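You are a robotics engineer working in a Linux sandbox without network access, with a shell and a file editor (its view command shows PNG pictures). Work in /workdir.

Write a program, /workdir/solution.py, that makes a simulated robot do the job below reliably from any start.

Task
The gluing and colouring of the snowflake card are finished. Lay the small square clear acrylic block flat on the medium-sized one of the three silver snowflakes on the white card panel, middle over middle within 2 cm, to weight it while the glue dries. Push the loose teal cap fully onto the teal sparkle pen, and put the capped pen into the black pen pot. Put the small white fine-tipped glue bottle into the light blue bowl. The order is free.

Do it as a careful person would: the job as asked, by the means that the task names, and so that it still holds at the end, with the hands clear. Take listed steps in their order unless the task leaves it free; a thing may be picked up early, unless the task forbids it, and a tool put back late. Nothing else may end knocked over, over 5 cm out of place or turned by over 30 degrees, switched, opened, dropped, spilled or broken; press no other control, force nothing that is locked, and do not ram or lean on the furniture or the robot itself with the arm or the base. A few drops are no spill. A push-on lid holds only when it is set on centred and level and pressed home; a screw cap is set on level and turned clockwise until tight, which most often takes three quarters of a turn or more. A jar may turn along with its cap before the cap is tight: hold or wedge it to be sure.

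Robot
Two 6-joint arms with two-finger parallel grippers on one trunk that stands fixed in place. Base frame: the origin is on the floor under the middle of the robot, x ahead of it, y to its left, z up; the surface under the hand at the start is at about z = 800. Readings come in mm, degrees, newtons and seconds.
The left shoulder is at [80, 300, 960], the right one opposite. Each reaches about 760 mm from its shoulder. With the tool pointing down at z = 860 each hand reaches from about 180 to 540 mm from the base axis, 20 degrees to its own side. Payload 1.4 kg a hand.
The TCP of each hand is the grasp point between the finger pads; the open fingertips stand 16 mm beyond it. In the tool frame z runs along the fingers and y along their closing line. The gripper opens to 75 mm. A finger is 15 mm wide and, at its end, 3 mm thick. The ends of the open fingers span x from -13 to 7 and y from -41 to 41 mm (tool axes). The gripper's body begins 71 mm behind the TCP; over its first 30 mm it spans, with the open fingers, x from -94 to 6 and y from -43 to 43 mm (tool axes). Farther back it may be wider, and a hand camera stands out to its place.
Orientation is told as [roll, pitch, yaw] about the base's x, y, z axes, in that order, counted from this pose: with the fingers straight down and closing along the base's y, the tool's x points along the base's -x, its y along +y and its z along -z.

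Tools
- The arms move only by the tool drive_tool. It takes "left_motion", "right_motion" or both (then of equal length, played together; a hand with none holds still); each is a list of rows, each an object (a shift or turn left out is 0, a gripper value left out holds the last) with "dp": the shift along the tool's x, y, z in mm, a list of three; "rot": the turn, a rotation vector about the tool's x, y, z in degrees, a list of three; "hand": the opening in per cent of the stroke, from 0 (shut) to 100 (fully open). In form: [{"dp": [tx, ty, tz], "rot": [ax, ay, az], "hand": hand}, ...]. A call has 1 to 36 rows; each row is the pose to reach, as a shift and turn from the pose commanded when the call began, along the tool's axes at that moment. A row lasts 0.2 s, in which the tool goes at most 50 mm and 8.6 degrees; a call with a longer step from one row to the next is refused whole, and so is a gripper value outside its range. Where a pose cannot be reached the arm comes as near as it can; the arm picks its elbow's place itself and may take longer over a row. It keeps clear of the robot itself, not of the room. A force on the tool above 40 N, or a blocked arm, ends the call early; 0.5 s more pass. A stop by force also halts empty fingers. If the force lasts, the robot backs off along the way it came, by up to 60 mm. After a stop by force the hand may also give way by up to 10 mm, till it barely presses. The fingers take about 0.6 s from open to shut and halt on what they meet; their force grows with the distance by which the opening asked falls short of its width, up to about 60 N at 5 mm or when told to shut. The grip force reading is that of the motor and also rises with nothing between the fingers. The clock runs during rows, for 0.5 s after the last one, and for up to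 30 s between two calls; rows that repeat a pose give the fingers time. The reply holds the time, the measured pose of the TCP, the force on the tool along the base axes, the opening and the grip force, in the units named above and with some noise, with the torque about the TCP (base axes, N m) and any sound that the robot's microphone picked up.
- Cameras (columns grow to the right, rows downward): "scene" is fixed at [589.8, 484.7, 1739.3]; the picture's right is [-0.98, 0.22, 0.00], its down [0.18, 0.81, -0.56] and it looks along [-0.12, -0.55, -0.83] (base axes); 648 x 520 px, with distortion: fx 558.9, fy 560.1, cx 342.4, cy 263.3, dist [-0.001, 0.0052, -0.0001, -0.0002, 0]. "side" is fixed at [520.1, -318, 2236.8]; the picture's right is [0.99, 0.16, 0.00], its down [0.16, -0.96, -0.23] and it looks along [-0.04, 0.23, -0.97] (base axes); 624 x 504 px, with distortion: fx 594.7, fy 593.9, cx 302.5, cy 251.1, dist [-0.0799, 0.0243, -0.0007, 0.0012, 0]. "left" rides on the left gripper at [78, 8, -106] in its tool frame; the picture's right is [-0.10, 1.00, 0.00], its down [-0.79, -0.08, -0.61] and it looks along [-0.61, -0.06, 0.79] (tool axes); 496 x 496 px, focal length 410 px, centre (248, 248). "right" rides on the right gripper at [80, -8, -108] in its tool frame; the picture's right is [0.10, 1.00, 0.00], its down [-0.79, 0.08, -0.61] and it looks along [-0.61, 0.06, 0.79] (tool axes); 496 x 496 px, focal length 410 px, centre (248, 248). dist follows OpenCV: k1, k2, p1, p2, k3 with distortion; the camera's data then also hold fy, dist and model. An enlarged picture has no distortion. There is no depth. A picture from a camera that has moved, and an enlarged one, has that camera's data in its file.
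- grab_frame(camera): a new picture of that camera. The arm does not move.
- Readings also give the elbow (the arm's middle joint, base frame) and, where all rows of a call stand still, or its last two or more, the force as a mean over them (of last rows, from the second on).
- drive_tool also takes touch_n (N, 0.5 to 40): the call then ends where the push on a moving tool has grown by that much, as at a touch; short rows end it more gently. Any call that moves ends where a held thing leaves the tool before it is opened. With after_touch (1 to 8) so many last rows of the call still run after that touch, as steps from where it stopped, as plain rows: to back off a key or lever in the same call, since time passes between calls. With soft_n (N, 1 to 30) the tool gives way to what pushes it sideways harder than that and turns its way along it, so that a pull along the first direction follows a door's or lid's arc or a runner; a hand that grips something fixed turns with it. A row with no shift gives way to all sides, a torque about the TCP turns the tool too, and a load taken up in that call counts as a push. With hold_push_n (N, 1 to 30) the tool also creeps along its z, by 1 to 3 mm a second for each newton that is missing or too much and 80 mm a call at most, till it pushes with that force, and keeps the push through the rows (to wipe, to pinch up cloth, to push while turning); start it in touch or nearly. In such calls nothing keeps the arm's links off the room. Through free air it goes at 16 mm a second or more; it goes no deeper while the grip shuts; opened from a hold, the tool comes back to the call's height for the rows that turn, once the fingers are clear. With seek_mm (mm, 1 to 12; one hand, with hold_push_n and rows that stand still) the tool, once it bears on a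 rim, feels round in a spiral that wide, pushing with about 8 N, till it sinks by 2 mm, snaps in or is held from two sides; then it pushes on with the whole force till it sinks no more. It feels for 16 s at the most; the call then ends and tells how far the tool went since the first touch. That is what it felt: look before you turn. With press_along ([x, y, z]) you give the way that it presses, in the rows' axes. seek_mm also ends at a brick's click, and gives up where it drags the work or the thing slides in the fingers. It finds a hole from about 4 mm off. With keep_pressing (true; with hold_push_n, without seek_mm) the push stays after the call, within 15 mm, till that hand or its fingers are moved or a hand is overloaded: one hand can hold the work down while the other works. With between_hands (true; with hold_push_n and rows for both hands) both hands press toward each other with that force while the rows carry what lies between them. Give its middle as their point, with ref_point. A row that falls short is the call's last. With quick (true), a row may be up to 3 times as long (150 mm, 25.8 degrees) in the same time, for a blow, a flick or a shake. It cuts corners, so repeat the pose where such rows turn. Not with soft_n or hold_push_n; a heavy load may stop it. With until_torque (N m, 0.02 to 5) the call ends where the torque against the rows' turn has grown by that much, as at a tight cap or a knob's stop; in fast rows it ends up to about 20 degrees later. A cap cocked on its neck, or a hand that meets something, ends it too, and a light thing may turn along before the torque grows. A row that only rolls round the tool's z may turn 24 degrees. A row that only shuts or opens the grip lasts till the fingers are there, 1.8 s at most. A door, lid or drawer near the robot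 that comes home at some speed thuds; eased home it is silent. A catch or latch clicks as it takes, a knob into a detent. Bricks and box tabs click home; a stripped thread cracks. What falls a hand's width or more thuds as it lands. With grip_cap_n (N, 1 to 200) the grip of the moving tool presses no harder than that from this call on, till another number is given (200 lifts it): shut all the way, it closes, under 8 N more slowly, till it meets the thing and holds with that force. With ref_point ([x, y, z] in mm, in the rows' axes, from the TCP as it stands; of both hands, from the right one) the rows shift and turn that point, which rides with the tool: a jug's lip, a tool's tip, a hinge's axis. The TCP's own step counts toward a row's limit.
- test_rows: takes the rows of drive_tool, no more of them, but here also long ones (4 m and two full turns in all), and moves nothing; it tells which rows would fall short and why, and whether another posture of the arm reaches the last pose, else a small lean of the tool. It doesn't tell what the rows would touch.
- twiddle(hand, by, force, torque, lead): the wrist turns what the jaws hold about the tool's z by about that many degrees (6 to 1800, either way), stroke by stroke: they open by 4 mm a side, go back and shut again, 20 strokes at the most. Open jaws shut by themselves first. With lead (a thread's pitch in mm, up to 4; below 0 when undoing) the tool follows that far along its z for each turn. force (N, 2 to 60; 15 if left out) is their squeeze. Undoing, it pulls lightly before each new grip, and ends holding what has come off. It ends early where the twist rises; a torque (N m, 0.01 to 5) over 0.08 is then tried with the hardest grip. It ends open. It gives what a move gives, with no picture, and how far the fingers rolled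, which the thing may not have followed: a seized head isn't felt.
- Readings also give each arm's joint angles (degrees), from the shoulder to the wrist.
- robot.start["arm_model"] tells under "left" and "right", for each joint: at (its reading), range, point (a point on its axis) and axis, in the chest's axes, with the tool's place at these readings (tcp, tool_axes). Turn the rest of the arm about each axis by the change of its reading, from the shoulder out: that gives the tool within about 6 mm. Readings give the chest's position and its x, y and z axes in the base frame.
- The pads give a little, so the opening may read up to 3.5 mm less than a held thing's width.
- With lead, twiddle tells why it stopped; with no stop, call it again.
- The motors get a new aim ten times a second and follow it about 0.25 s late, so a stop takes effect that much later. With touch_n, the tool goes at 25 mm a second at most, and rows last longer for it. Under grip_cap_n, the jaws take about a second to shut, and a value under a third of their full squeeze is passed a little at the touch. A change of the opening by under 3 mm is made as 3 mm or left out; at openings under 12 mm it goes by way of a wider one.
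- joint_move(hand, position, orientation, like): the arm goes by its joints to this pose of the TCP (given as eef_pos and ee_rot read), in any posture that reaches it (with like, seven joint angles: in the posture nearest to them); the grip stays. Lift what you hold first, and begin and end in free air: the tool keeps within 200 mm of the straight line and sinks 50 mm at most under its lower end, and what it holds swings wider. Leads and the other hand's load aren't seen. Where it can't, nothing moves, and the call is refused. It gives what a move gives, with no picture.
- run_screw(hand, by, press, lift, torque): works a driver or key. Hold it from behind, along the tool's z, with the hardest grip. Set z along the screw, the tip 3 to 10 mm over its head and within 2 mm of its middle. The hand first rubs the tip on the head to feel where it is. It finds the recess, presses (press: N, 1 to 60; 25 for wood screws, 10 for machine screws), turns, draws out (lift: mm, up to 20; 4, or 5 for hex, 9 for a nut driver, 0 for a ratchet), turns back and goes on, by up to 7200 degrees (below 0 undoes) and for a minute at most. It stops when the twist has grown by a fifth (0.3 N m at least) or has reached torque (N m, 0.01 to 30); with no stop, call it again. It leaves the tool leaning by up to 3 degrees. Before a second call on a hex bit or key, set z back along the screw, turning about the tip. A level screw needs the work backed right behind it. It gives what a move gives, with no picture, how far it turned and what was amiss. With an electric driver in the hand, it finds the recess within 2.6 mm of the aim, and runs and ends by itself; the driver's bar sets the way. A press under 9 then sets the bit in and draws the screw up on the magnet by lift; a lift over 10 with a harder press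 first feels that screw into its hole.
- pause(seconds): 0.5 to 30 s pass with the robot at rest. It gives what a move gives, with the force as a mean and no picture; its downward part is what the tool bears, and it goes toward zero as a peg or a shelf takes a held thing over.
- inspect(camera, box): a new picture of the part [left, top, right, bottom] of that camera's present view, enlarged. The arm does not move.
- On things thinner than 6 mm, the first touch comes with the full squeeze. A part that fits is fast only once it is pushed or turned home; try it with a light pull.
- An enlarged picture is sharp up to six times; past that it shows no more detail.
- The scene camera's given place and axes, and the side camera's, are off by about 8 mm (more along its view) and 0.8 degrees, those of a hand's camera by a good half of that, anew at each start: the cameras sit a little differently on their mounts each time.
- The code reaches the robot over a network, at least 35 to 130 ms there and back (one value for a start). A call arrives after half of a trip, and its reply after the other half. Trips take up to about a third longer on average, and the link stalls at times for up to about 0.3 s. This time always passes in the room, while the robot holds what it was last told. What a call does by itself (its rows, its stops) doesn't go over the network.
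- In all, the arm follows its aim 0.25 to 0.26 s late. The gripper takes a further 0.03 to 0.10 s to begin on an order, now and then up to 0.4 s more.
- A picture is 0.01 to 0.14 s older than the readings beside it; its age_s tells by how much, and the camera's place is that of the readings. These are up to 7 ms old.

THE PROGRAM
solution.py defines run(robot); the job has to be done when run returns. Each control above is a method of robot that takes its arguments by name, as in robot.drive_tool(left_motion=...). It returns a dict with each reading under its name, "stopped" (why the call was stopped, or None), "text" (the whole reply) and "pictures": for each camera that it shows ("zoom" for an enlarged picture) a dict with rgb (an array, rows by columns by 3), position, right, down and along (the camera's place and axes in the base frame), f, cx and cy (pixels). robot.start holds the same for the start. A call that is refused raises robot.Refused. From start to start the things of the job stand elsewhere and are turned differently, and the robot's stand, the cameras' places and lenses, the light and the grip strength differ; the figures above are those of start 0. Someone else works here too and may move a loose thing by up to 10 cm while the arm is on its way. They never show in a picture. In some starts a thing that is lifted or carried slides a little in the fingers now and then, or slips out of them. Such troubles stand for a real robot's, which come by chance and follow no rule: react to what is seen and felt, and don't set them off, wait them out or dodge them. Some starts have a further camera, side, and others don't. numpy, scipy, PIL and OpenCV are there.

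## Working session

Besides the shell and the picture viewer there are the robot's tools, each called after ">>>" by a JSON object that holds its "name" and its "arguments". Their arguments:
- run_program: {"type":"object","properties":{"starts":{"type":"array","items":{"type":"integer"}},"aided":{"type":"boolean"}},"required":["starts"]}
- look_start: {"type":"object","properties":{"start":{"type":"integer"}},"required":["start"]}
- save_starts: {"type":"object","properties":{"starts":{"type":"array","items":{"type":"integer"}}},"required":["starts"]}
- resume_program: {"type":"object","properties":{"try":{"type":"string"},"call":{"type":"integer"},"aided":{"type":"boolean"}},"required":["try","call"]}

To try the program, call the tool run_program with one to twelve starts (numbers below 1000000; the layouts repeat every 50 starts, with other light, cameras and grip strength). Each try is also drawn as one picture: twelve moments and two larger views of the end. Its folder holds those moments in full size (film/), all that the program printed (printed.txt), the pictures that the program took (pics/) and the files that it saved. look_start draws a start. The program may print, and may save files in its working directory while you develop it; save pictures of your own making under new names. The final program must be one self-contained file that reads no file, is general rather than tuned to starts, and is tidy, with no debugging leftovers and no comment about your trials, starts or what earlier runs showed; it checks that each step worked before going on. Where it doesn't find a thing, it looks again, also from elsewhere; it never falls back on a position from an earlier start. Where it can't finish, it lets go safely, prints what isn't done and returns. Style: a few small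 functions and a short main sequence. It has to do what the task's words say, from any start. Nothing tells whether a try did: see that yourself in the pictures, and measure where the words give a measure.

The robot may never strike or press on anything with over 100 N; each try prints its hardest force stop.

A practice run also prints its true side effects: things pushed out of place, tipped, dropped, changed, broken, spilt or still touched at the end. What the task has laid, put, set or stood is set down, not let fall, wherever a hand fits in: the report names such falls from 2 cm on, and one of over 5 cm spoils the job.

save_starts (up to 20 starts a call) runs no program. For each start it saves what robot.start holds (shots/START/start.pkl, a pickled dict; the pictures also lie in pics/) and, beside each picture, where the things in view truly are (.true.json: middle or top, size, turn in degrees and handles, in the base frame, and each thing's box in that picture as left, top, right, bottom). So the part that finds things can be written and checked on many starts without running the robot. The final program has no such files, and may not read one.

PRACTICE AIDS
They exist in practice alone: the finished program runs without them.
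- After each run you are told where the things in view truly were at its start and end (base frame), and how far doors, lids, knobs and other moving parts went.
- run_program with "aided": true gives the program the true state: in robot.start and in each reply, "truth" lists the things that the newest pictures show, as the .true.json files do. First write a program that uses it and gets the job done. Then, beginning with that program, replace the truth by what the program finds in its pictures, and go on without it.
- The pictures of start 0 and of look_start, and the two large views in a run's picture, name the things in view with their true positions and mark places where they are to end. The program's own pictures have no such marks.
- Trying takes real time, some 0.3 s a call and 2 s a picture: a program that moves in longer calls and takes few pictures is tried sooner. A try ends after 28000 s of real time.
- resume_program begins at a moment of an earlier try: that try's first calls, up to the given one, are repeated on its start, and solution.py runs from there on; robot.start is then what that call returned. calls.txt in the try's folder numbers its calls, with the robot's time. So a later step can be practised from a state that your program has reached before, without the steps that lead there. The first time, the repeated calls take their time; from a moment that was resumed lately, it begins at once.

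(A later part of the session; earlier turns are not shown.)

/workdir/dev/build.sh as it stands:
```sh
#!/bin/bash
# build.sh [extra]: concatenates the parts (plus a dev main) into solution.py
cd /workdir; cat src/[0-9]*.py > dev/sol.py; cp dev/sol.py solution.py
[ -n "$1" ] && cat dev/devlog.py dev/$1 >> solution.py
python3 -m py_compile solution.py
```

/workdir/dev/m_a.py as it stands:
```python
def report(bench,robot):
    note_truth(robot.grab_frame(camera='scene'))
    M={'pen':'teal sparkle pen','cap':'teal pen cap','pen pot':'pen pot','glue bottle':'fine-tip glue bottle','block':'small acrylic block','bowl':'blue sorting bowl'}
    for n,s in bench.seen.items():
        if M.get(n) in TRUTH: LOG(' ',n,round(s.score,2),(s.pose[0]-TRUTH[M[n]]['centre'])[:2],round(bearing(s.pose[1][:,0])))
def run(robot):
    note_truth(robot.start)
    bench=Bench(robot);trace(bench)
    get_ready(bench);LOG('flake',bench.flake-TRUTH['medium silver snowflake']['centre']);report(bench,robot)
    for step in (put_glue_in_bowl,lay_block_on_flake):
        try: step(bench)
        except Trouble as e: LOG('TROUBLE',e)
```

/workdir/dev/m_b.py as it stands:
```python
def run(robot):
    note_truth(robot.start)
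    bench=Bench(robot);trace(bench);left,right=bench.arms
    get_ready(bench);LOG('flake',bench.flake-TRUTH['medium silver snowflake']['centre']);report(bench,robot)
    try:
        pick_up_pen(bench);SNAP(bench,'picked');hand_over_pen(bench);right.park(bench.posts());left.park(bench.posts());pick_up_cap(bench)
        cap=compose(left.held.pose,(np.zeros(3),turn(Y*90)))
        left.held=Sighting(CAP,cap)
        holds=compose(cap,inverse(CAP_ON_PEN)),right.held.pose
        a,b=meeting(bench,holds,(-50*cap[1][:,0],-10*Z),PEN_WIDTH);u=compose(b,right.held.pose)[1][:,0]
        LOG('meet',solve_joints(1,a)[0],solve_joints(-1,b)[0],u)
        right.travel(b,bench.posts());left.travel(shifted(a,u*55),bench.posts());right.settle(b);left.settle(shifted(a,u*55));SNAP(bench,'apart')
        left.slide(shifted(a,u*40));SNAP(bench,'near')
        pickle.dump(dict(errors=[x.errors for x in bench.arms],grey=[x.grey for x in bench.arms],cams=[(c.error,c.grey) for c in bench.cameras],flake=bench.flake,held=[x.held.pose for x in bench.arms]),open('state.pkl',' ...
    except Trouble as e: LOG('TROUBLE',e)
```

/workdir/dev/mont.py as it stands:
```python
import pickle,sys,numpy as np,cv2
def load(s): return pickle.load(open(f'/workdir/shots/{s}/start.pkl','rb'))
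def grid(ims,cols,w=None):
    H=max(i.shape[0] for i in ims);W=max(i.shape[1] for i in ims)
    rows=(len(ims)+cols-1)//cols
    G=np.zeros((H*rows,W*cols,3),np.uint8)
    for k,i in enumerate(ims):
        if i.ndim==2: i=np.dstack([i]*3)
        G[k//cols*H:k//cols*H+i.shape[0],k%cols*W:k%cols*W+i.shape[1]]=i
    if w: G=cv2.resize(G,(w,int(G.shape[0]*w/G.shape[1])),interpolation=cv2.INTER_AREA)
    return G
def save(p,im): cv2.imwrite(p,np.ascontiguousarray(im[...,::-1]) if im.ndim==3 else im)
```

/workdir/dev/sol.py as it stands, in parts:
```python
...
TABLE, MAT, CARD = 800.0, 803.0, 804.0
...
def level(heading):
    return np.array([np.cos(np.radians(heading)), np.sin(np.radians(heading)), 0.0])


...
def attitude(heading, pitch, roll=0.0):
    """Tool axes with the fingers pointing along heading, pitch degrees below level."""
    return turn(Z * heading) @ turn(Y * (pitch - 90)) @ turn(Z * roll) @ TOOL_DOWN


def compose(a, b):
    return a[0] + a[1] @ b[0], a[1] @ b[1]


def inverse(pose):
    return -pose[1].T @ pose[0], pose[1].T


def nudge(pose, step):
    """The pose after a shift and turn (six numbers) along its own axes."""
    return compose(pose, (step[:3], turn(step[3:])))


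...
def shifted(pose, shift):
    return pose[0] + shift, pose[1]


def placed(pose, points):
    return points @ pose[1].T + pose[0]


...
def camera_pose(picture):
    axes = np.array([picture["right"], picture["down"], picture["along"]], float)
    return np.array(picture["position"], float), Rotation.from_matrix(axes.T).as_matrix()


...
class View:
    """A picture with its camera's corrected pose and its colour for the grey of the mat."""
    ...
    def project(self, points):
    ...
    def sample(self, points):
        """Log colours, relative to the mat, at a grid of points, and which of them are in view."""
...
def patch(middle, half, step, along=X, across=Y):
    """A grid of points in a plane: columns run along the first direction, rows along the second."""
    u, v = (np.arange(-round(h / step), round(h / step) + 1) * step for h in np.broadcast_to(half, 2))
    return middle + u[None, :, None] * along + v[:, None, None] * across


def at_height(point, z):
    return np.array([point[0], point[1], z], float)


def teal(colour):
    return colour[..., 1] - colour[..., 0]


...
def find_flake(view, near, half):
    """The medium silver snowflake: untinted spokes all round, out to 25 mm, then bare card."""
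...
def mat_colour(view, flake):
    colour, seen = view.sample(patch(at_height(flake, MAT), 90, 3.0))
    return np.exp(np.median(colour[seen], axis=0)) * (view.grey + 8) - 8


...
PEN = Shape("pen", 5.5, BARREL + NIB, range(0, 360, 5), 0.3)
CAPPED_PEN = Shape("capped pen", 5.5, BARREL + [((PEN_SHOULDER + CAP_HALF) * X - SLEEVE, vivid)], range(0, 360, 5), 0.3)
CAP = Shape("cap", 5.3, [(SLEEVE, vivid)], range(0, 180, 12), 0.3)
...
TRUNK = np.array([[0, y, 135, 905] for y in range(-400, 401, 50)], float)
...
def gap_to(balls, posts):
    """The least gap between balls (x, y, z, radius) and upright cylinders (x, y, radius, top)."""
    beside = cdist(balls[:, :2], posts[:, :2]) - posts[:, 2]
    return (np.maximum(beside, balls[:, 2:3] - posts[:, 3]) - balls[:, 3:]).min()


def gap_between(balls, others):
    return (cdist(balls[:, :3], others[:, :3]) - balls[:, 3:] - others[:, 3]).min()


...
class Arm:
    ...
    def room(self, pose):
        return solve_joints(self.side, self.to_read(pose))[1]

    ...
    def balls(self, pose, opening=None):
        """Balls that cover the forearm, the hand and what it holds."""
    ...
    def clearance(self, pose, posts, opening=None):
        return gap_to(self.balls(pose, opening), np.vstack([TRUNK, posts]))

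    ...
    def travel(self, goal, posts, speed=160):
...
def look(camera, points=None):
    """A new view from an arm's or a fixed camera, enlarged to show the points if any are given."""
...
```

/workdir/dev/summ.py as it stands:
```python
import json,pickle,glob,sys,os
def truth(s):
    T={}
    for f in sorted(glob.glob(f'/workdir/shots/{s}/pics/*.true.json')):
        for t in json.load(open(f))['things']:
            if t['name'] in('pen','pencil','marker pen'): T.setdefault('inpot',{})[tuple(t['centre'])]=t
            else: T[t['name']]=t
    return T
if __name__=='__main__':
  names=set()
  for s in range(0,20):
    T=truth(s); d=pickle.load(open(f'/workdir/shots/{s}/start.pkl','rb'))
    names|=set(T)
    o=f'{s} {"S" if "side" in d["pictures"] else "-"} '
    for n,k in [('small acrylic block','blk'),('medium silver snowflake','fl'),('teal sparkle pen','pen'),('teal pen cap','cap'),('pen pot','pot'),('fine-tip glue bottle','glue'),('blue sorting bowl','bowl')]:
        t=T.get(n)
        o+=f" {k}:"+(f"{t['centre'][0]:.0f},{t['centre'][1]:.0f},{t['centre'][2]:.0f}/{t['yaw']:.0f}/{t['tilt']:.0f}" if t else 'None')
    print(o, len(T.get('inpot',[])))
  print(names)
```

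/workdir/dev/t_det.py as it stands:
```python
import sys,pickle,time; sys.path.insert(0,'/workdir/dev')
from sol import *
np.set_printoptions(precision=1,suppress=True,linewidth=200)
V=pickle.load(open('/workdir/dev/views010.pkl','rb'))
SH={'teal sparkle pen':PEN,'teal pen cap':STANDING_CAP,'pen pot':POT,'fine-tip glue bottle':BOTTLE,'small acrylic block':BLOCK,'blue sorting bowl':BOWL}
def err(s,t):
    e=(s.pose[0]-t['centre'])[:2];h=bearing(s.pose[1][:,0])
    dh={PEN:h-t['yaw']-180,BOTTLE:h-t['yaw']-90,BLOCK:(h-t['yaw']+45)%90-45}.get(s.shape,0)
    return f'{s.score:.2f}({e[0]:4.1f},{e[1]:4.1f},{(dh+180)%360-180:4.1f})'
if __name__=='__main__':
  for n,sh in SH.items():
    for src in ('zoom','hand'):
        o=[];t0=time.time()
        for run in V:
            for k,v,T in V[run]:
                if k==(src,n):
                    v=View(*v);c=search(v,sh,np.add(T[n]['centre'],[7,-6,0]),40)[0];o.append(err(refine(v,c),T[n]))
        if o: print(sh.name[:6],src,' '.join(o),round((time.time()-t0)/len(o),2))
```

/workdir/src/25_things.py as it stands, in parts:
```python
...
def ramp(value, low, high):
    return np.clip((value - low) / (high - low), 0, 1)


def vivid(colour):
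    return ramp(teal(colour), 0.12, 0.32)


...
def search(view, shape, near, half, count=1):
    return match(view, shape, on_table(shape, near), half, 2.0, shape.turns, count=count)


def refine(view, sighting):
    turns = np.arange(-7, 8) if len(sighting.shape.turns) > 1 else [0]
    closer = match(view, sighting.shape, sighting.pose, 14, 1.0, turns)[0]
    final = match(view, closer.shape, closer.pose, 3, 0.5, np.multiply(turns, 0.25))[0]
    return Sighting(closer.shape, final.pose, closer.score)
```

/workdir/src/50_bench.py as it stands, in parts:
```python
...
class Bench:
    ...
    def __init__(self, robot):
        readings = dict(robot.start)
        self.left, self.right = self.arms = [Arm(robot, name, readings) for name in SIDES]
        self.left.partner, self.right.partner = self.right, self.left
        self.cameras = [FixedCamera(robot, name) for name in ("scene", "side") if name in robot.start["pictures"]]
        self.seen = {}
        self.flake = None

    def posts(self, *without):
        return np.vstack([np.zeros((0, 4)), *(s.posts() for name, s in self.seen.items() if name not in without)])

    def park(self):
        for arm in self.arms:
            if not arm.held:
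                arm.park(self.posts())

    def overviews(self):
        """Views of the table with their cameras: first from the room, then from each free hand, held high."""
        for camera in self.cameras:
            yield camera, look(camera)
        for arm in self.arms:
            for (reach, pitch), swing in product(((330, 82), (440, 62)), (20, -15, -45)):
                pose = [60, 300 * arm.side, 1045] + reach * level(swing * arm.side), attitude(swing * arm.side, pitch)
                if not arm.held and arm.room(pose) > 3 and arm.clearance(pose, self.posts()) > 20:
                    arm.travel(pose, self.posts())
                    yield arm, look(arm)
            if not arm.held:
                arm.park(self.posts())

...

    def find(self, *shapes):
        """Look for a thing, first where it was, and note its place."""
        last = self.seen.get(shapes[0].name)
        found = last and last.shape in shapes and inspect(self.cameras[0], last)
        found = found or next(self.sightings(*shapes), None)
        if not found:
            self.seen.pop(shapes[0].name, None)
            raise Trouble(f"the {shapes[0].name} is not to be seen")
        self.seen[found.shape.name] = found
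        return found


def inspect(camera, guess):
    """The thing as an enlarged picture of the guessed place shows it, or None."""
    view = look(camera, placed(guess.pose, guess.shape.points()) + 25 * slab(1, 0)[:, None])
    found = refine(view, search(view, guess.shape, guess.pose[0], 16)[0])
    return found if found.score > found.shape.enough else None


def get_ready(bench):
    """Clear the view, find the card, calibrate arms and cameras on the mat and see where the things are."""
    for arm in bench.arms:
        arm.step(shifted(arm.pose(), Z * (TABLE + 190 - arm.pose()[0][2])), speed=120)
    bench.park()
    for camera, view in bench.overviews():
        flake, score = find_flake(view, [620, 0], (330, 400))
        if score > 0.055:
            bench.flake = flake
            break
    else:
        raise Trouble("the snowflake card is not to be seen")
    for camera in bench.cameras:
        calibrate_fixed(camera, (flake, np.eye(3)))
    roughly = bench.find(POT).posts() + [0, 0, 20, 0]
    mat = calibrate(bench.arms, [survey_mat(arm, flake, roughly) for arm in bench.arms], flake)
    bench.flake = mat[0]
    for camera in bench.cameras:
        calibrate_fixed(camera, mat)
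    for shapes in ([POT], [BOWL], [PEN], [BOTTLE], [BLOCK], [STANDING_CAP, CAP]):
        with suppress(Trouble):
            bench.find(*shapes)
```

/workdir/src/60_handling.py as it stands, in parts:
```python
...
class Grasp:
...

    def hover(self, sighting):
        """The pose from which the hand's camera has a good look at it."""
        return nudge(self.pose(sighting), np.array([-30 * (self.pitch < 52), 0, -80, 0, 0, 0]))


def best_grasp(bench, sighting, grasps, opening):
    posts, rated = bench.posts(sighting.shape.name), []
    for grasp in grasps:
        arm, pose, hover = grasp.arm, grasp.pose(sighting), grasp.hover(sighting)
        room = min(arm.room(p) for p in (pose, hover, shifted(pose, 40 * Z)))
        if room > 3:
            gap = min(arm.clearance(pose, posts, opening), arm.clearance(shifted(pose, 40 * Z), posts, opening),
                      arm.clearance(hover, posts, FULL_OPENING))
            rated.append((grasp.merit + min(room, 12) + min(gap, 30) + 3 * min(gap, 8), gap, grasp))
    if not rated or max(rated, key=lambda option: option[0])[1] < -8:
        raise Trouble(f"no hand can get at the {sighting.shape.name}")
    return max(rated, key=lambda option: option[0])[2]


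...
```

>>> {"name": "run_program", "arguments": {"starts": [0,17], "aided": true}}

```text
start 0: the program crashed; ended at 117 s after 73 calls; force stops 0; side effects: none; picture: runs/012_start0/film.png
truly, at the start (base frame, mm): small acrylic block middle [452.0, -39.0, 805.0], turned -28.0 degrees; medium silver snowflake middle [727.0, 3.0, 804.0], turned -88.0 degrees; teal sparkle pen middle [495.0, 99.0, 806.0], turned -90.0 degrees; pen pot middle [446.0, 280.0, 849.0], turned 5.0 degrees; fine-tip glue bottle middle [575.0, -120.0, 812.0], turned -90.0 degrees; blue sorting bowl middle [487.0, -332.0, 821.0], turned 37.0 degrees; pen middle [430.0, 304.0, 875.0], turned -59.0 degrees; marker pen middle [429.0, 281.0, 871.0], turned 112.0 degrees; pencil middle [433.0, 251.0, 889.0], turned 67.0 degrees; pencil middle [459.0, 309.0, 889.0], turned -114.0 degrees; pen middle [463.0, 257.0, 875.0], turned 125.0 degrees; pen middle [474.0, 282.0, 875.0], turned -173.0 degrees; silver sparkle pen middle [664.0, -368.0, 806.0], turned 95.0 degrees; glue nozzle middle [615.0, -120.0, 812.0], turned -90.0 degrees; silver pen cap middle [669.0, -424.0, 806.0], turned 95.0 degrees; teal pen cap middle [560.0, 130.0, 820.0], turned -90.0 degrees
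truly, at the end (base frame, mm): small acrylic block middle [452.0, -39.0, 805.0], turned -28.0 degrees; medium silver snowflake middle [727.0, 3.0, 804.0], turned -88.0 degrees; teal sparkle pen middle [495.0, 99.0, 806.0], turned -90.0 degrees; pen pot middle [446.0, 280.0, 849.0], turned 5.0 degrees; fine-tip glue bottle middle [575.0, -120.0, 812.0], turned -90.0 degrees; blue sorting bowl middle [487.0, -332.0, 821.0], turned 37.0 degrees; pencil middle [459.0, 309.0, 889.0], turned -114.0 degrees; pen middle [430.0, 304.0, 875.0], turned -59.0 degrees; marker pen middle [429.0, 281.0, 871.0], turned 112.0 degrees; pencil middle [433.0, 251.0, 889.0], turned 67.0 degrees; pen middle [474.0, 282.0, 875.0], turned -173.0 degrees; pen middle [463.0, 257.0, 875.0], turned 125.0 degrees; white background card middle [670.0, 400.0, 800.0], turned -94.0 degrees; art brush middle [615.0, 620.0, 805.0], turned -88.0 degrees; large acrylic block middle [655.0, 275.0, 806.0], turned -82.0 degrees; teal pen cap middle [560.0, 130.0, 820.0], turned -90.0 degrees
Traceback (most recent call last):
  File "solution.py", line 1136, in run
    get_ready(bench);LOG('flake',bench.flake-TRUTH['medium silver snowflake']['centre']);report(bench,robot)
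                                                                                         ^^^^^^
NameError: name 'report' is not defined. Did you mean: 'repr'?

start 17: the program crashed; ended at 115 s after 69 calls; force stops 0; side effects: none; picture: runs/012_start17/film.png
truly, at the start (base frame, mm): small acrylic block middle [503.0, 108.0, 805.0], turned -76.0 degrees; medium silver snowflake middle [677.0, 53.0, 804.0], turned -88.0 degrees; teal sparkle pen middle [445.0, 149.0, 806.0], turned -90.0 degrees; pen pot middle [459.0, 315.0, 849.0], turned -40.0 degrees; fine-tip glue bottle middle [525.0, -70.0, 812.0], turned -90.0 degrees; blue sorting bowl middle [367.0, -214.0, 821.0], turned 139.0 degrees; pencil middle [429.0, 304.0, 889.0], turned 22.0 degrees; marker pen middle [448.0, 327.0, 871.0], turned 67.0 degrees; pen middle [455.0, 287.0, 875.0], turned 80.0 degrees; pen middle [465.0, 343.0, 875.0], turned -104.0 degrees; pen middle [480.0, 296.0, 875.0], turned 142.0 degrees; pencil middle [489.0, 326.0, 889.0], turned -159.0 degrees; silver sparkle pen middle [614.0, -318.0, 806.0], turned 95.0 degrees; teal pen cap middle [510.0, 180.0, 820.0], turned -90.0 degrees; silver pen cap middle [619.0, -374.0, 806.0], turned 95.0 degrees; gold sparkle pen middle [651.0, -322.0, 806.0], turned 98.0 degrees
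truly, at the end (base frame, mm): small acrylic block middle [503.0, 108.0, 805.0], turned -76.0 degrees; medium silver snowflake middle [677.0, 53.0, 804.0], turned -88.0 degrees; teal sparkle pen middle [445.0, 149.0, 806.0], turned -90.0 degrees; pen pot middle [459.0, 315.0, 849.0], turned -40.0 degrees; fine-tip glue bottle middle [525.0, -70.0, 812.0], turned -90.0 degrees; blue sorting bowl middle [367.0, -214.0, 821.0], turned 139.0 degrees; pencil middle [429.0, 304.0, 889.0], turned 22.0 degrees; marker pen middle [448.0, 327.0, 871.0], turned 67.0 degrees; pen middle [455.0, 287.0, 875.0], turned 80.0 degrees; pen middle [465.0, 343.0, 875.0], turned -104.0 degrees; pencil middle [489.0, 326.0, 889.0], turned -159.0 degrees; pen middle [480.0, 296.0, 875.0], turned 142.0 degrees; teal pen cap middle [510.0, 180.0, 820.0], turned -90.0 degrees; large acrylic block middle [605.0, 325.0, 806.0], turned -82.0 degrees; silver sparkle pen middle [614.0, -318.0, 806.0], turned 95.0 degrees; white background card middle [620.0, 450.0, 800.0], turned -94.0 degrees
Traceback (most recent call last):
  File "solution.py", line 1136, in run
    get_ready(bench);LOG('flake',bench.flake-TRUTH['medium silver snowflake']['centre']);report(bench,robot)
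                                                                                         ^^^^^^
NameError: name 'report' is not defined. Did you mean: 'repr'?
```

```bash
cd /workdir && python3 - <<'E'
s=open('dev/m_a.py').read()
i=s.index('def run(')
open('dev/devlog.py','a').write(s[:i]);open('dev/m_a.py','w').write(s[i:])
E
cat > dev/lint.py <<'E'
import symtable,builtins,sys,ast
src=open(sys.argv[1]).read();top=symtable.symtable(src,'f','exec')
known={s.get_name() for s in top.get_symbols() if s.is_assigned() or s.is_imported() or s.is_namespace()}|set(dir(builtins));used=set()
def walk(t):
    for s in t.get_symbols():
        if s.is_referenced() and (s.is_global() or t is top):
            used.add(s.get_name())
            if s.get_name() not in known: print('UNDEFINED',s.get_name(),'in',t.get_name())
    for c in t.get_children(): walk(c)
walk(top)
if len(sys.argv)>2: print('unused:',sorted(known-set(dir(builtins))-used))
E
echo 'python3 dev/lint.py solution.py' >> dev/build.sh; dev/build.sh m_b.py; cat runs/012_start0/log.txt runs/012_start17/log.txt | cut -c1-150
```

```text
9s inspect scene pen pot@[434.  268.5 898. ]/0:0.71 -> pen pot@[434.5 268.5 898. ]/0:0.68 cpu0.1
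98s inspect scene pen pot@[434.5 268.5 898. ]/0:0.68 -> pen pot@[449. 280. 898.]/0:0.65 cpu0.1
98s inspect scene bowl@[ 491.3 -329.   841. ]/0:0.67 -> bowl@[ 491.3 -329.5  841. ]/0:0.78 cpu0.1
98s inspect scene pen@[497.8  99.5 805.5]/90:0.46 -> pen@[497.8  99.5 805.5]/90:0.69 cpu0.4
98s inspect scene pen@[497.8  66.  805.5]/-90:0.29 -> pen@[497.8  66.  805.5]/-90:0.40 cpu0.4
98s inspect scene glue bottle@[ 574.8 -119.   812. ]/0:0.51 -> glue bottle@[ 574.8 -119.   812. ]/-0:0.63 cpu0.3
98s inspect scene block@[457.6 -37.7 805. ]/62:0.44 -> block@[456.6 -38.9 805. ]/61:0.61 cpu0.1
98s inspect scene cap@[ 803.9 -490.4  805.3]/91:0.27 ->  cpu0.1
98s inspect scene cap@[ 803.6 -472.7  805.3]/88:0.24 ->  cpu0.1
98s inspect scene cap@[ 799.8 -476.5  820. ]/0:0.17 ->  cpu0.0
98s inspect side cap@[ 802.8 -481.   805.3]/90:0.11 ->  cpu0.1
115s inspect left cap@[575.3 239.8 805.3]/158:0.30 -> cap@[576.6 239.  805.3]/158:0.34 cpu0.1
115s inspect left cap@[560.3 246.5 820. ]/0:0.27 -> cap@[561.3 245.5 820. ]/0:0.30 cpu0.0
115s inspect left cap@[560.3 246.5 820. ]/0:0.27 ->  cpu0.0
115s inspect left cap@[580.5 237.4 805.3]/157:0.25 -> cap@[576.7 238.2 805.3]/156:0.32 cpu0.1
flake [3.3 0.3 0. ]
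10s inspect scene pen pot@[447.5 332.  898. ]/0:0.54 -> pen pot@[447.5 332.  898. ]/0:0.58 cpu0.1
10s inspect scene pen pot@[408.  389.5 898. ]/0:0.28 -> pen pot@[407.  396.5 898. ]/0:0.22 cpu0.2
102s inspect scene pen pot@[447.5 332.  898. ]/0:0.58 -> pen pot@[462. 314. 898.]/0:0.57 cpu0.2
102s inspect scene bowl@[ 370.8 -214.   841. ]/0:0.74 -> bowl@[ 370.3 -214.   841. ]/0:0.81 cpu0.1
102s inspect scene pen@[447.8 150.  805.5]/90:0.32 -> pen@[447.3 150.  805.5]/90:0.48 cpu0.4
102s inspect scene pen@[448.3 115.5 805.5]/-90:0.18 ->  cpu0.4
102s inspect scene glue bottle@[538.7 -69.6 812. ]/172:0.23 -> glue bottle@[524.7 -69.1 812. ]/0:0.33 cpu0.3
102s inspect scene glue bottle@[524.3 -69.  812. ]/0:0.19 -> glue bottle@[524.8 -69.  812. ]/-0:0.34 cpu0.3
102s inspect scene block@[508.3 102.6 805. ]/15:0.41 -> block@[507.6 102.9 805. ]/14:0.51 cpu0.1
102s inspect scene block@[492.3 153.3 805. ]/18:0.26 -> block@[492.  152.8 805. ]/17:0.29 cpu0.1
102s inspect scene block@[ 595.3 -155.   805. ]/-0:0.23 -> block@[ 595.3 -154.5  805. ]/0:0.26 cpu0.1
102s inspect scene cap@[512.8 180.  820. ]/0:0.29 -> cap@[512.8 180.5 820. ]/0:0.53 cpu0.0
flake [2.8 0.8 0. ]
```

>>> {"name": "run_program", "arguments": {"starts": [0], "aided": true}}

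```text
start 0: the program ran to its end; ended at 174 s after 100 calls; force stops 0; side effects: none; picture: runs/013_start0/film.png
truly, at the start (base frame, mm): small acrylic block middle [452.0, -39.0, 805.0], turned -28.0 degrees; medium silver snowflake middle [727.0, 3.0, 804.0], turned -88.0 degrees; teal sparkle pen middle [495.0, 99.0, 806.0], turned -90.0 degrees; pen pot middle [446.0, 280.0, 849.0], turned 5.0 degrees; fine-tip glue bottle middle [575.0, -120.0, 812.0], turned -90.0 degrees; blue sorting bowl middle [487.0, -332.0, 821.0], turned 37.0 degrees; pen middle [430.0, 304.0, 875.0], turned -59.0 degrees; marker pen middle [429.0, 281.0, 871.0], turned 112.0 degrees; pencil middle [433.0, 251.0, 889.0], turned 67.0 degrees; pencil middle [459.0, 309.0, 889.0], turned -114.0 degrees; pen middle [463.0, 257.0, 875.0], turned 125.0 degrees; pen middle [474.0, 282.0, 875.0], turned -173.0 degrees; silver sparkle pen middle [664.0, -368.0, 806.0], turned 95.0 degrees; glue nozzle middle [615.0, -120.0, 812.0], turned -90.0 degrees; silver pen cap middle [669.0, -424.0, 806.0], turned 95.0 degrees; teal pen cap middle [560.0, 130.0, 820.0], turned -90.0 degrees
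truly, at the end (base frame, mm): small acrylic block middle [452.0, -39.0, 805.0], turned -28.0 degrees; medium silver snowflake middle [727.0, 3.0, 804.0], turned -88.0 degrees; teal sparkle pen middle [495.0, 99.0, 806.0], turned -90.0 degrees; pen pot middle [446.0, 280.0, 849.0], turned 5.0 degrees; fine-tip glue bottle middle [575.0, -120.0, 812.0], turned -90.0 degrees; blue sorting bowl middle [487.0, -332.0, 821.0], turned 37.0 degrees; pen middle [430.0, 304.0, 875.0], turned -59.0 degrees; pencil middle [433.0, 251.0, 889.0], turned 67.0 degrees; pencil middle [459.0, 309.0, 889.0], turned -114.0 degrees; marker pen middle [429.0, 281.0, 871.0], turned 112.0 degrees; pen middle [463.0, 257.0, 875.0], turned 125.0 degrees; pen middle [474.0, 282.0, 875.0], turned -173.0 degrees; teal pen cap middle [560.0, 130.0, 820.0], turned -90.0 degrees
```

```bash
cd /workdir && tail -n +8 runs/013_start0/log.txt | cut -c1-190; ls runs/013_start0/pics | grep png | tail -30 | tr '\n' ' '
```

```text
98s inspect scene block@[757.6 169.  805. ]/1:0.24 ->  cpu0.1
98s inspect scene cap@[ 804.3 -503.4  805.3]/91:0.24 ->  cpu0.1
98s inspect scene cap@[ 804.1 -480.2  805.3]/88:0.22 ->  cpu0.1
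98s inspect scene cap@[ 799.6 -479.   820. ]/0:0.19 ->  cpu0.0
98s inspect scene cap@[ 801.6 -437.   820. ]/0:0.15 ->  cpu0.0
98s inspect side cap@[ 804.  -488.4  805.3]/91:0.10 ->  cpu0.1
98s inspect side cap@[ 803.6 -468.2  805.3]/89:0.10 ->  cpu0.1
117s inspect left cap@[573.9 238.7 805.3]/157:0.26 ->  cpu0.1
117s inspect left cap@[559.1 246.  820. ]/0:0.23 ->  cpu0.0
117s inspect left cap@[559.1 246.  820. ]/0:0.23 ->  cpu0.0
117s inspect left cap@[582.1 235.9 805.3]/158:0.20 -> cap@[574.5 238.  805.3]/156:0.31 cpu0.1
flake [ 3.6 -0.1  0. ]
  pen pot 0.66 [ 4. -1.] 0
  bowl 0.76 [5.1 1. ] 0
  pen 0.68 [ 4.1 -0.5] 90
  glue bottle 0.64 [ 1.1 -0.5] 0
  block 0.63 [ 5.5 -1. ] 61
  cap 0.31 [ 14.5 108. ] 156
117s inspect scene pen@[499.1  98.5 805.5]/90:0.68 -> pen@[498.6  98.5 805.5]/90:0.68 cpu0.4
117s best_grasp pen@[498.6  98.5 805.5]/90:0.68 -> left h0 p80 a25 cpu0.0
134s inspect scene pen@[499.1  98.5 805.5]/90:0.48 -> pen@[499.1  98.5 805.5]/90:0.68 cpu0.4
134s inspect scene pen@[499.1  65.  805.5]/-90:0.30 -> pen@[499.1  65.  805.5]/-90:0.39 cpu0.4
134s best_grasp pen@[499.1  98.5 805.5]/90:0.68 -> left h0 p80 a10 cpu0.0
152s inspect scene pen@[499.1  98.5 805.5]/90:0.47 -> pen@[499.1  98.5 805.5]/90:0.68 cpu0.4
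152s inspect scene pen@[499.1  65.  805.5]/-90:0.29 -> pen@[499.1  65.  805.5]/-90:0.39 cpu0.4
152s best_grasp pen@[499.1  98.5 805.5]/90:0.68 -> left h0 p80 a10 cpu0.0
169s inspect scene pen@[499.1  98.5 805.5]/90:0.47 -> pen@[499.1  98.5 805.5]/90:0.68 cpu0.4
169s inspect scene pen@[499.1  65.  805.5]/-90:0.29 -> pen@[499.1  65.  805.5]/-90:0.39 cpu0.4
TROUBLE the pen does not stay where it was seen
072_scene.png 073_zoom.png 074_zoom.png 075_scene.png 076_zoom.png 077_zoom.png 078_zoom.png 079_zoom.png 080_side.png 081_zoom.png 082_zoom.png 084_left.png 085_zoom.png 086_zoom.png 088_zoom.png 089_zoom.png 090_scene.png 091_zoom.png 095_left.png 098_scene.png 099_zoom.png 100_zoom.png 105_left.png 107_scene.png 108_zoom.png 109_zoom.png 113_left.png 115_scene.png 116_zoom.png 117_zoom.png 
```

```bash
cd /workdir/dev && python3 - <<'E'
from mont import *;from rp import *
R='../runs/013_start0/pics/'
ims=[pic(R+n)['rgb'] for n in ('075_scene','084_left','089_zoom','095_left','105_left','080_side')]
save('../v/a.png',grid(ims,3,1500))
E
```

```text
(no output)
```

View /workdir/v/a.png

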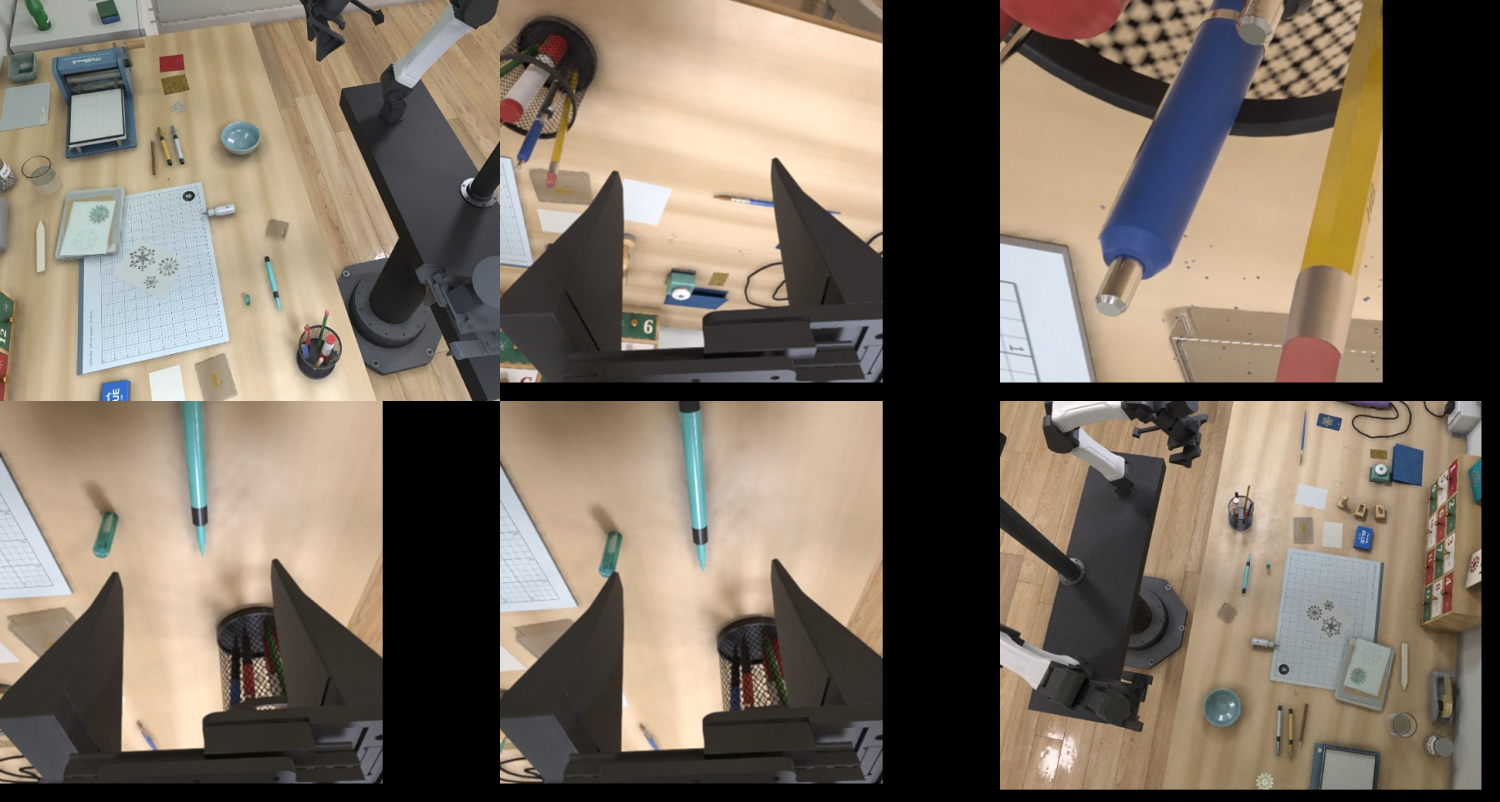

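```bash
cd /workdir/dev && cat > t_hue.py <<'E'
from t_det import *
from mont import load
from summ import truth
np.set_printoptions(precision=2,suppress=True,linewidth=200)
out={}
for s in range(40):
  for cam in ('scene','side'):
    if cam not in load(s)['pictures']: continue
    p=load(s)['pictures'][cam];T=truth(s);v=View(p,camera_pose(p),np.full(3,170.))
    fl=np.array(T['medium silver snowflake']['centre'],float);f,_=find_flake(v,fl,60);v.pose=shifted(v.pose,fl-f);v.grey=mat_colour(v,fl)
    for n,c,h in (('pen',fl+[-232,80,2],(12,25)),('cap',fl+[-167,127,16],(14,14)),('machine',fl+[100,-470,30],(30,30)),('bowl',np.array(T['blue sorting bowl']['centre'],float),(25,25))):
        col,seen=v.sample(patch(c,h,1.0));t=teal(col);m=t>=np.percentile(t,93)
        if seen.all(): out.setdefault(n,[]).append([t[m].mean(),(col[...,2]-col[...,1])[m].mean(),col[m].mean()])
for n,o in out.items(): print(n,len(o));print(np.percentile(o,[5,25,50,75,95],axis=0).T)
E
python3 t_hue.py; python3 - <<'E'
import pickle
V=pickle.load(open('/workdir/dev/views010.pkl','rb'));print(type(V),len(V));print(open('/workdir/dev/t_det.py').read()[-520:])
E
```

```text
pen 80
[[ 0.36  0.4   0.43  0.45  0.47]
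 [-0.05 -0.03 -0.01 -0.    0.01]
 [-0.6  -0.4  -0.26 -0.16 -0.1 ]]
cap 80
[[ 0.24  0.28  0.33  0.38  0.49]
 [-0.14 -0.11 -0.09 -0.07 -0.05]
 [-0.86 -0.72 -0.6  -0.51 -0.39]]
machine 34
[[-0.02  0.02  0.07  0.16  0.23]
 [-0.06 -0.03  0.03  0.08  0.13]
 [-1.1  -0.93 -0.8  -0.66 -0.14]]
bowl 80
[[ 0.14  0.19  0.2   0.22  0.24]
 [ 0.    0.02  0.03  0.04  0.06]
 [-0.76 -0.62 -0.54 -0.46 -0.36]]
<class 'dict'> 5
-90,BLOCK:(h-t['yaw']+45)%90-45}.get(s.shape,0)
    return f'{s.score:.2f}({e[0]:4.1f},{e[1]:4.1f},{(dh+180)%360-180:4.1f})'
if __name__=='__main__':
  for n,sh in SH.items():
    for src in ('zoom','hand'):
        o=[];t0=time.time()
        for run in V:
            for k,v,T in V[run]:
                if k==(src,n):
                    v=View(*v);c=search(v,sh,np.add(T[n]['centre'],[7,-6,0]),40)[0];o.append(err(refine(v,c),T[n]))
        if o: print(sh.name[:6],src,' '.join(o),round((time.time()-t0)/len(o),2))
```

```bash
cd /workdir && python3 - <<'E'
s=open('src/25_things.py').read()
s=s.replace("    return ramp(teal(colour), 0.12, 0.32)\n","    return ramp(teal(colour), 0.12, 0.32) * ramp(abs(colour[..., 2] - colour[..., 1] + 0.06), 0.28, 0.14)\n")
open('src/25_things.py','w').write(s)
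s=open('src/50_bench.py').read()
old=s[s.index("    def overviews(self"):s.index("    def find(self")]
new='''    def lookouts(self):
        """Cameras with the table in view: first those in the room, then that of each free hand, held high."""
        yield from self.cameras
        for arm in self.arms:
            for (reach, pitch), swing in product(((330, 82), (440, 62)), (20, -15, -45)):
                pose = [60, 300 * arm.side, 1045] + reach * level(swing * arm.side), attitude(swing * arm.side, pitch)
                if not arm.held and arm.room(pose) > 3 and arm.clearance(pose, self.posts()) > 20:
                    arm.partner.park(self.posts())
                    arm.travel(pose, self.posts())
                    yield arm

    def hidden(self, camera, view, guess):
        """Whether another thing is known to be at that place or in front of it, or an arm is in the way."""
        sight = np.vstack([at_height(guess.pose[0], TABLE), np.linspace(guess.pose[0], view.pose[0], 100)])
        sight = np.c_[sight, np.zeros(len(sight))]
        return (gap_to(sight, np.vstack([TRUNK, self.posts(guess.shape.name)])) < 2
                or any(gap_between(sight, arm.balls(arm.pose())) < 12 for arm in self.arms if arm is not camera))

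    def guesses(self, camera, shapes):
        """The likeliest places for a thing on the part of the table that the arms reach, tile by tile."""
        rough, whole = [], isinstance(camera, Arm) and look(camera)
        for tile in product(self.flake[0] + [-240, -30], range(-375, 376, 250)):
            key = camera, tile, self.left.readings["time"]
            view = self.tiles[key] = whole or self.tiles.get(key) or look(camera, patch(at_height(tile, TABLE), 190, 190))
            rough += [(guess, view) for shape in shapes for guess in search(view, shape, tile, (105, 125), 2)]
        rough = [(guess, view) for guess, view in rough if not self.hidden(camera, view, guess)]
        rough.sort(key=lambda pair: -pair[0].score)
        return sorted((refine(view, guess) for guess, view in rough[:5]), key=lambda guess: -guess.score)

    def sightings(self, *shapes):
        """Places where the thing may be, the likeliest of each camera first, each checked in an enlarged picture."""
        for camera in self.lookouts():
            guesses = self.guesses(camera, shapes)
            checked = [inspect(camera, guess) for guess in guesses[:3]
                       if guess.score > max(0.5 * guess.shape.enough, 0.65 * guesses[0].score)]
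            yield from sorted(filter(None, checked), key=lambda sighting: -sighting.score)

'''
s=s.replace(old,new).replace("        self.seen = {}\n","        self.seen, self.tiles = {}, {}\n")
s=s.replace('''    for camera, view in bench.overviews():
        flake, score = find_flake(view, [620, 0], (330, 400))''','''    for camera in bench.lookouts():
        flake, score = find_flake(look(camera), [620, 0], (330, 400))''')
s=s.replace('''        found = found or next(self.sightings(*shapes), None)
''','''        if not found:
            self.park()
            found = next(self.sightings(*shapes), None)
''')
s=s.replace('''        for arm in self.arms:
            if not arm.held:
                arm.park(self.posts())

    def lookouts''','''        for arm in self.arms:
            arm.park(self.posts())

    def lookouts''')
open('src/50_bench.py','w').write(s)
s=open('src/60_handling.py').read()
old=s[s.index("    def hover(self"):s.index("def best_grasp")]
new='''    def hover(self, sighting):
        """The pose from which the hand's camera looks down on it as steeply as it can with all of it in view."""
        pose = nudge(self.pose(sighting), np.r_[-85 * Z, 0, 0, 0])
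        points = placed(inverse(pose), placed(sighting.pose, sighting.shape.points())) - self.arm.mount[0]
        return nudge(pose, np.r_[X * (points[:, 0] + 0.22 * points[:, 2]).max(), 0, 0, 0])


'''
s=s.replace(old,new)
open('src/60_handling.py','w').write(s)
E
dev/build.sh m_b.py
```

```text
(no output)
```

>>> {"name": "run_program", "arguments": {"starts": [0], "aided": true}}

```text
start 0: the program ran to its end; ended at 208 s after 158 calls; force stops 0; side effects: pen teal is still touched; pen teal/cap is still touched; picture: runs/014_start0/film.png
truly, at the start (base frame, mm): small acrylic block middle [452.0, -39.0, 805.0], turned -28.0 degrees; medium silver snowflake middle [727.0, 3.0, 804.0], turned -88.0 degrees; teal sparkle pen middle [495.0, 99.0, 806.0], turned -90.0 degrees; pen pot middle [446.0, 280.0, 849.0], turned 5.0 degrees; fine-tip glue bottle middle [575.0, -120.0, 812.0], turned -90.0 degrees; blue sorting bowl middle [487.0, -332.0, 821.0], turned 37.0 degrees; pen middle [430.0, 304.0, 875.0], turned -59.0 degrees; marker pen middle [429.0, 281.0, 871.0], turned 112.0 degrees; pencil middle [433.0, 251.0, 889.0], turned 67.0 degrees; pencil middle [459.0, 309.0, 889.0], turned -114.0 degrees; pen middle [463.0, 257.0, 875.0], turned 125.0 degrees; pen middle [474.0, 282.0, 875.0], turned -173.0 degrees; silver sparkle pen middle [664.0, -368.0, 806.0], turned 95.0 degrees; glue nozzle middle [615.0, -120.0, 812.0], turned -90.0 degrees; silver pen cap middle [669.0, -424.0, 806.0], turned 95.0 degrees; teal pen cap middle [560.0, 130.0, 820.0], turned -90.0 degrees
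truly, at the end (base frame, mm): small acrylic block middle [452.0, -39.0, 805.0], turned -28.0 degrees; medium silver snowflake middle [727.0, 3.0, 804.0], turned -88.0 degrees; teal sparkle pen middle [459.0, -40.0, 1078.0], turned -20.0 degrees; pen pot middle [446.0, 280.0, 849.0], turned 5.0 degrees; fine-tip glue bottle middle [575.0, -120.0, 812.0], turned -90.0 degrees; blue sorting bowl middle [487.0, -332.0, 821.0], turned 37.0 degrees; teal pen cap middle [498.0, 52.0, 1077.0], turned -20.0 degrees; pencil middle [433.0, 251.0, 889.0], turned 67.0 degrees; pen middle [463.0, 257.0, 875.0], turned 125.0 degrees; pen middle [474.0, 282.0, 875.0], turned -173.0 degrees; pencil middle [459.0, 309.0, 889.0], turned -114.0 degrees; marker pen middle [429.0, 281.0, 871.0], turned 112.0 degrees; pen middle [430.0, 304.0, 875.0], turned -59.0 degrees; glue nozzle middle [615.0, -120.0, 812.0], turned -90.0 degrees; large acrylic block middle [655.0, 275.0, 806.0], turned -82.0 degrees; small silver snowflake middle [769.0, 33.0, 804.0], turned -67.0 degrees
```

```bash
cd /workdir && cut -c1-230 runs/014_start0/log.txt | tail -n +7; cat > dev/showsnap.py <<'E'
from t_det import *
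from mont import *
S=pickle.load(open(f'/workdir/runs/{sys.argv[1]}/snaps.pkl','rb'));SHP={'pen':PEN,'cap':CAP,'capped pen':CAPPED_PEN};ims=[]
for tag in sys.argv[2:]:
    d=S[tag]
    for n in ('left','right','scene'):
        v=View(*d['views'][n]);im=v.picture['rgb'].copy()
        for a,(pose,held,_,_) in d['arms'].items():
            if held:
                for pts,_ in SHP[held[0]].parts:
                    p=v.project(placed(compose(pose,held[1]),pts))-.5
                    cv2.polylines(im,[cv2.convexHull(np.rint(p*16).astype(np.int32))],True,(255,0,0) if a=='left' else (255,255,0),1,cv2.LINE_AA,4)
        ims.append(cv2.resize(im,(int(400*im.shape[1]/im.shape[0]),400),interpolation=cv2.INTER_AREA))
save('/workdir/v/a.png',np.vstack([np.hstack(ims[i:i+3]) for i in range(0,len(ims),3)]))
E
cd dev; python3 showsnap.py 014_start0 handover0 handover2 near
```

```text
100s inspect scene cap@[562.8 130.5 820. ]/0:0.51 -> cap@[562.8 130.  820. ]/0:0.56 cpu0.0
flake [ 3.3 -0.6  0. ]
  pen pot 0.7 [ 3.5 -0.5] 0
  bowl 0.78 [3.8 2. ] 0
  pen 0.69 [2.8 0. ] 90
  glue bottle 0.58 [-0.2  0. ] 0
  block 0.63 [ 4.6 -0.1] 60
  cap 0.56 [2.8 0. ] 0
100s inspect scene pen@[497.8  99.  805.5]/90:0.69 -> pen@[497.8  99.  805.5]/90:0.69 cpu0.4
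100s best_grasp pen@[497.8  99.  805.5]/90:0.69 -> left h180 p90 a-20 cpu0.0
  grip left 10.6 30.2 [494.6 121.1 815.3] [-6.2, 2.5, 1.0]
132s pick_up -> left cpu1.1
picked left pen open 10.6 F [10.5, -5.3, -1.3] est [495.9 100.5 840.8] 89.8 true ([494.0, 99.0, 840.0], -168.0, 90) in tool [-22.2  -1.9  10.5] vs [-20.7   0.    9.7]
handover0 left pen open 10.6 F [0.4, -0.8, 0.2] est [504.6  40.8 980.1] 69.9 true ([501.0, 39.0, 980.0], -21.0, 90) in tool [-23.6  -1.4   7.3] vs [-20.7   0.    9.7]
handover1 left pen open 10.6 F [1.0, -1.0, 0.4] est [504.6  40.8 980.2] 70.0 true ([501.0, 39.0, 980.0], -21.0, 90) in tool [-23.6  -1.5   7.3] vs [-20.7   0.    9.7]
  grip right 10.2 60.2 [488.1   2.6 979.8] [-1.9, -0.2, 0.8]
handover2 left pen open 10.6 F [0.6, 0.2, 0.0] est [504.5  40.8 980.1] 69.9 true ([501.0, 40.0, 980.0], -21.0, 90) in tool [-22.7  -1.5   7.1] vs [-20.7   0.    9.7]
handover2 right pen open 10.2 F [-1.9, -0.2, 0.8] est [504.5  40.8 979.7] 69.9 true ([501.0, 40.0, 980.0], -21.0, 90) in tool [ 6.2  0.3 39.1] vs [ 3.5  0.  41.5]
handover3 right pen open 10.2 F [-2.2, -1.7, 1.1] est [504.5  41.1 979.7] 69.9 true ([501.0, 40.0, 980.0], -21.0, 90) in tool [ 6.1  0.3 38.8] vs [ 3.5  0.  41.5]
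168s inspect scene cap@[562.8 130.  820. ]/0:0.56 -> cap@[562.8 130.  820. ]/0:0.56 cpu0.0
168s best_grasp cap@[562.8 130.  820. ]/0:0.56 -> left h-10 p63 a0 cpu0.1
  grip left 12.2 32.5 [556.1 132.3 839. ] [-2.9, 0.6, 1.1]
188s pick_up -> left cpu0.6
meet [12.4 37.8 65.3 45.1 22.  75.5] [  9.2  10.1 127.2 -57.1  35.3  53.3] [0.3 0.9 0. ]
apart left cap open 12.2 F [-2.4, -1.3, -0.6] est [ 502.5   65.  1081.2] -110.2 true ([501.0, 64.0, 1079.0], -20.0, 90) in tool [ 4.7  2.3 20.5] vs [ 4.7  0.  18.9]
apart right pen open 10.2 F [3.1, 0.6, -1.5] est [ 465.1  -40.5 1079.4] 70.1 true ([459.0, -40.0, 1078.0], -20.0, 89) in tool [ 8.4  3.2 39.1] vs [ 3.5  0.  41.5]
near left cap open 12.2 F [3.5, 1.4, 0.7] est [ 498.7   50.9 1078.9] -109.9 true ([498.0, 52.0, 1077.0], -20.0, 89) in tool [ 3.9  2.1 18.4] vs [ 4.7  0.  18.9]
near right pen open 10.2 F [2.4, 1.2, -0.5] est [ 465.   -40.5 1079.4] 70.1 true ([459.0, -40.0, 1078.0], -20.0, 89) in tool [ 8.4  3.2 39.2] vs [ 3.5  0.  41.5]
```

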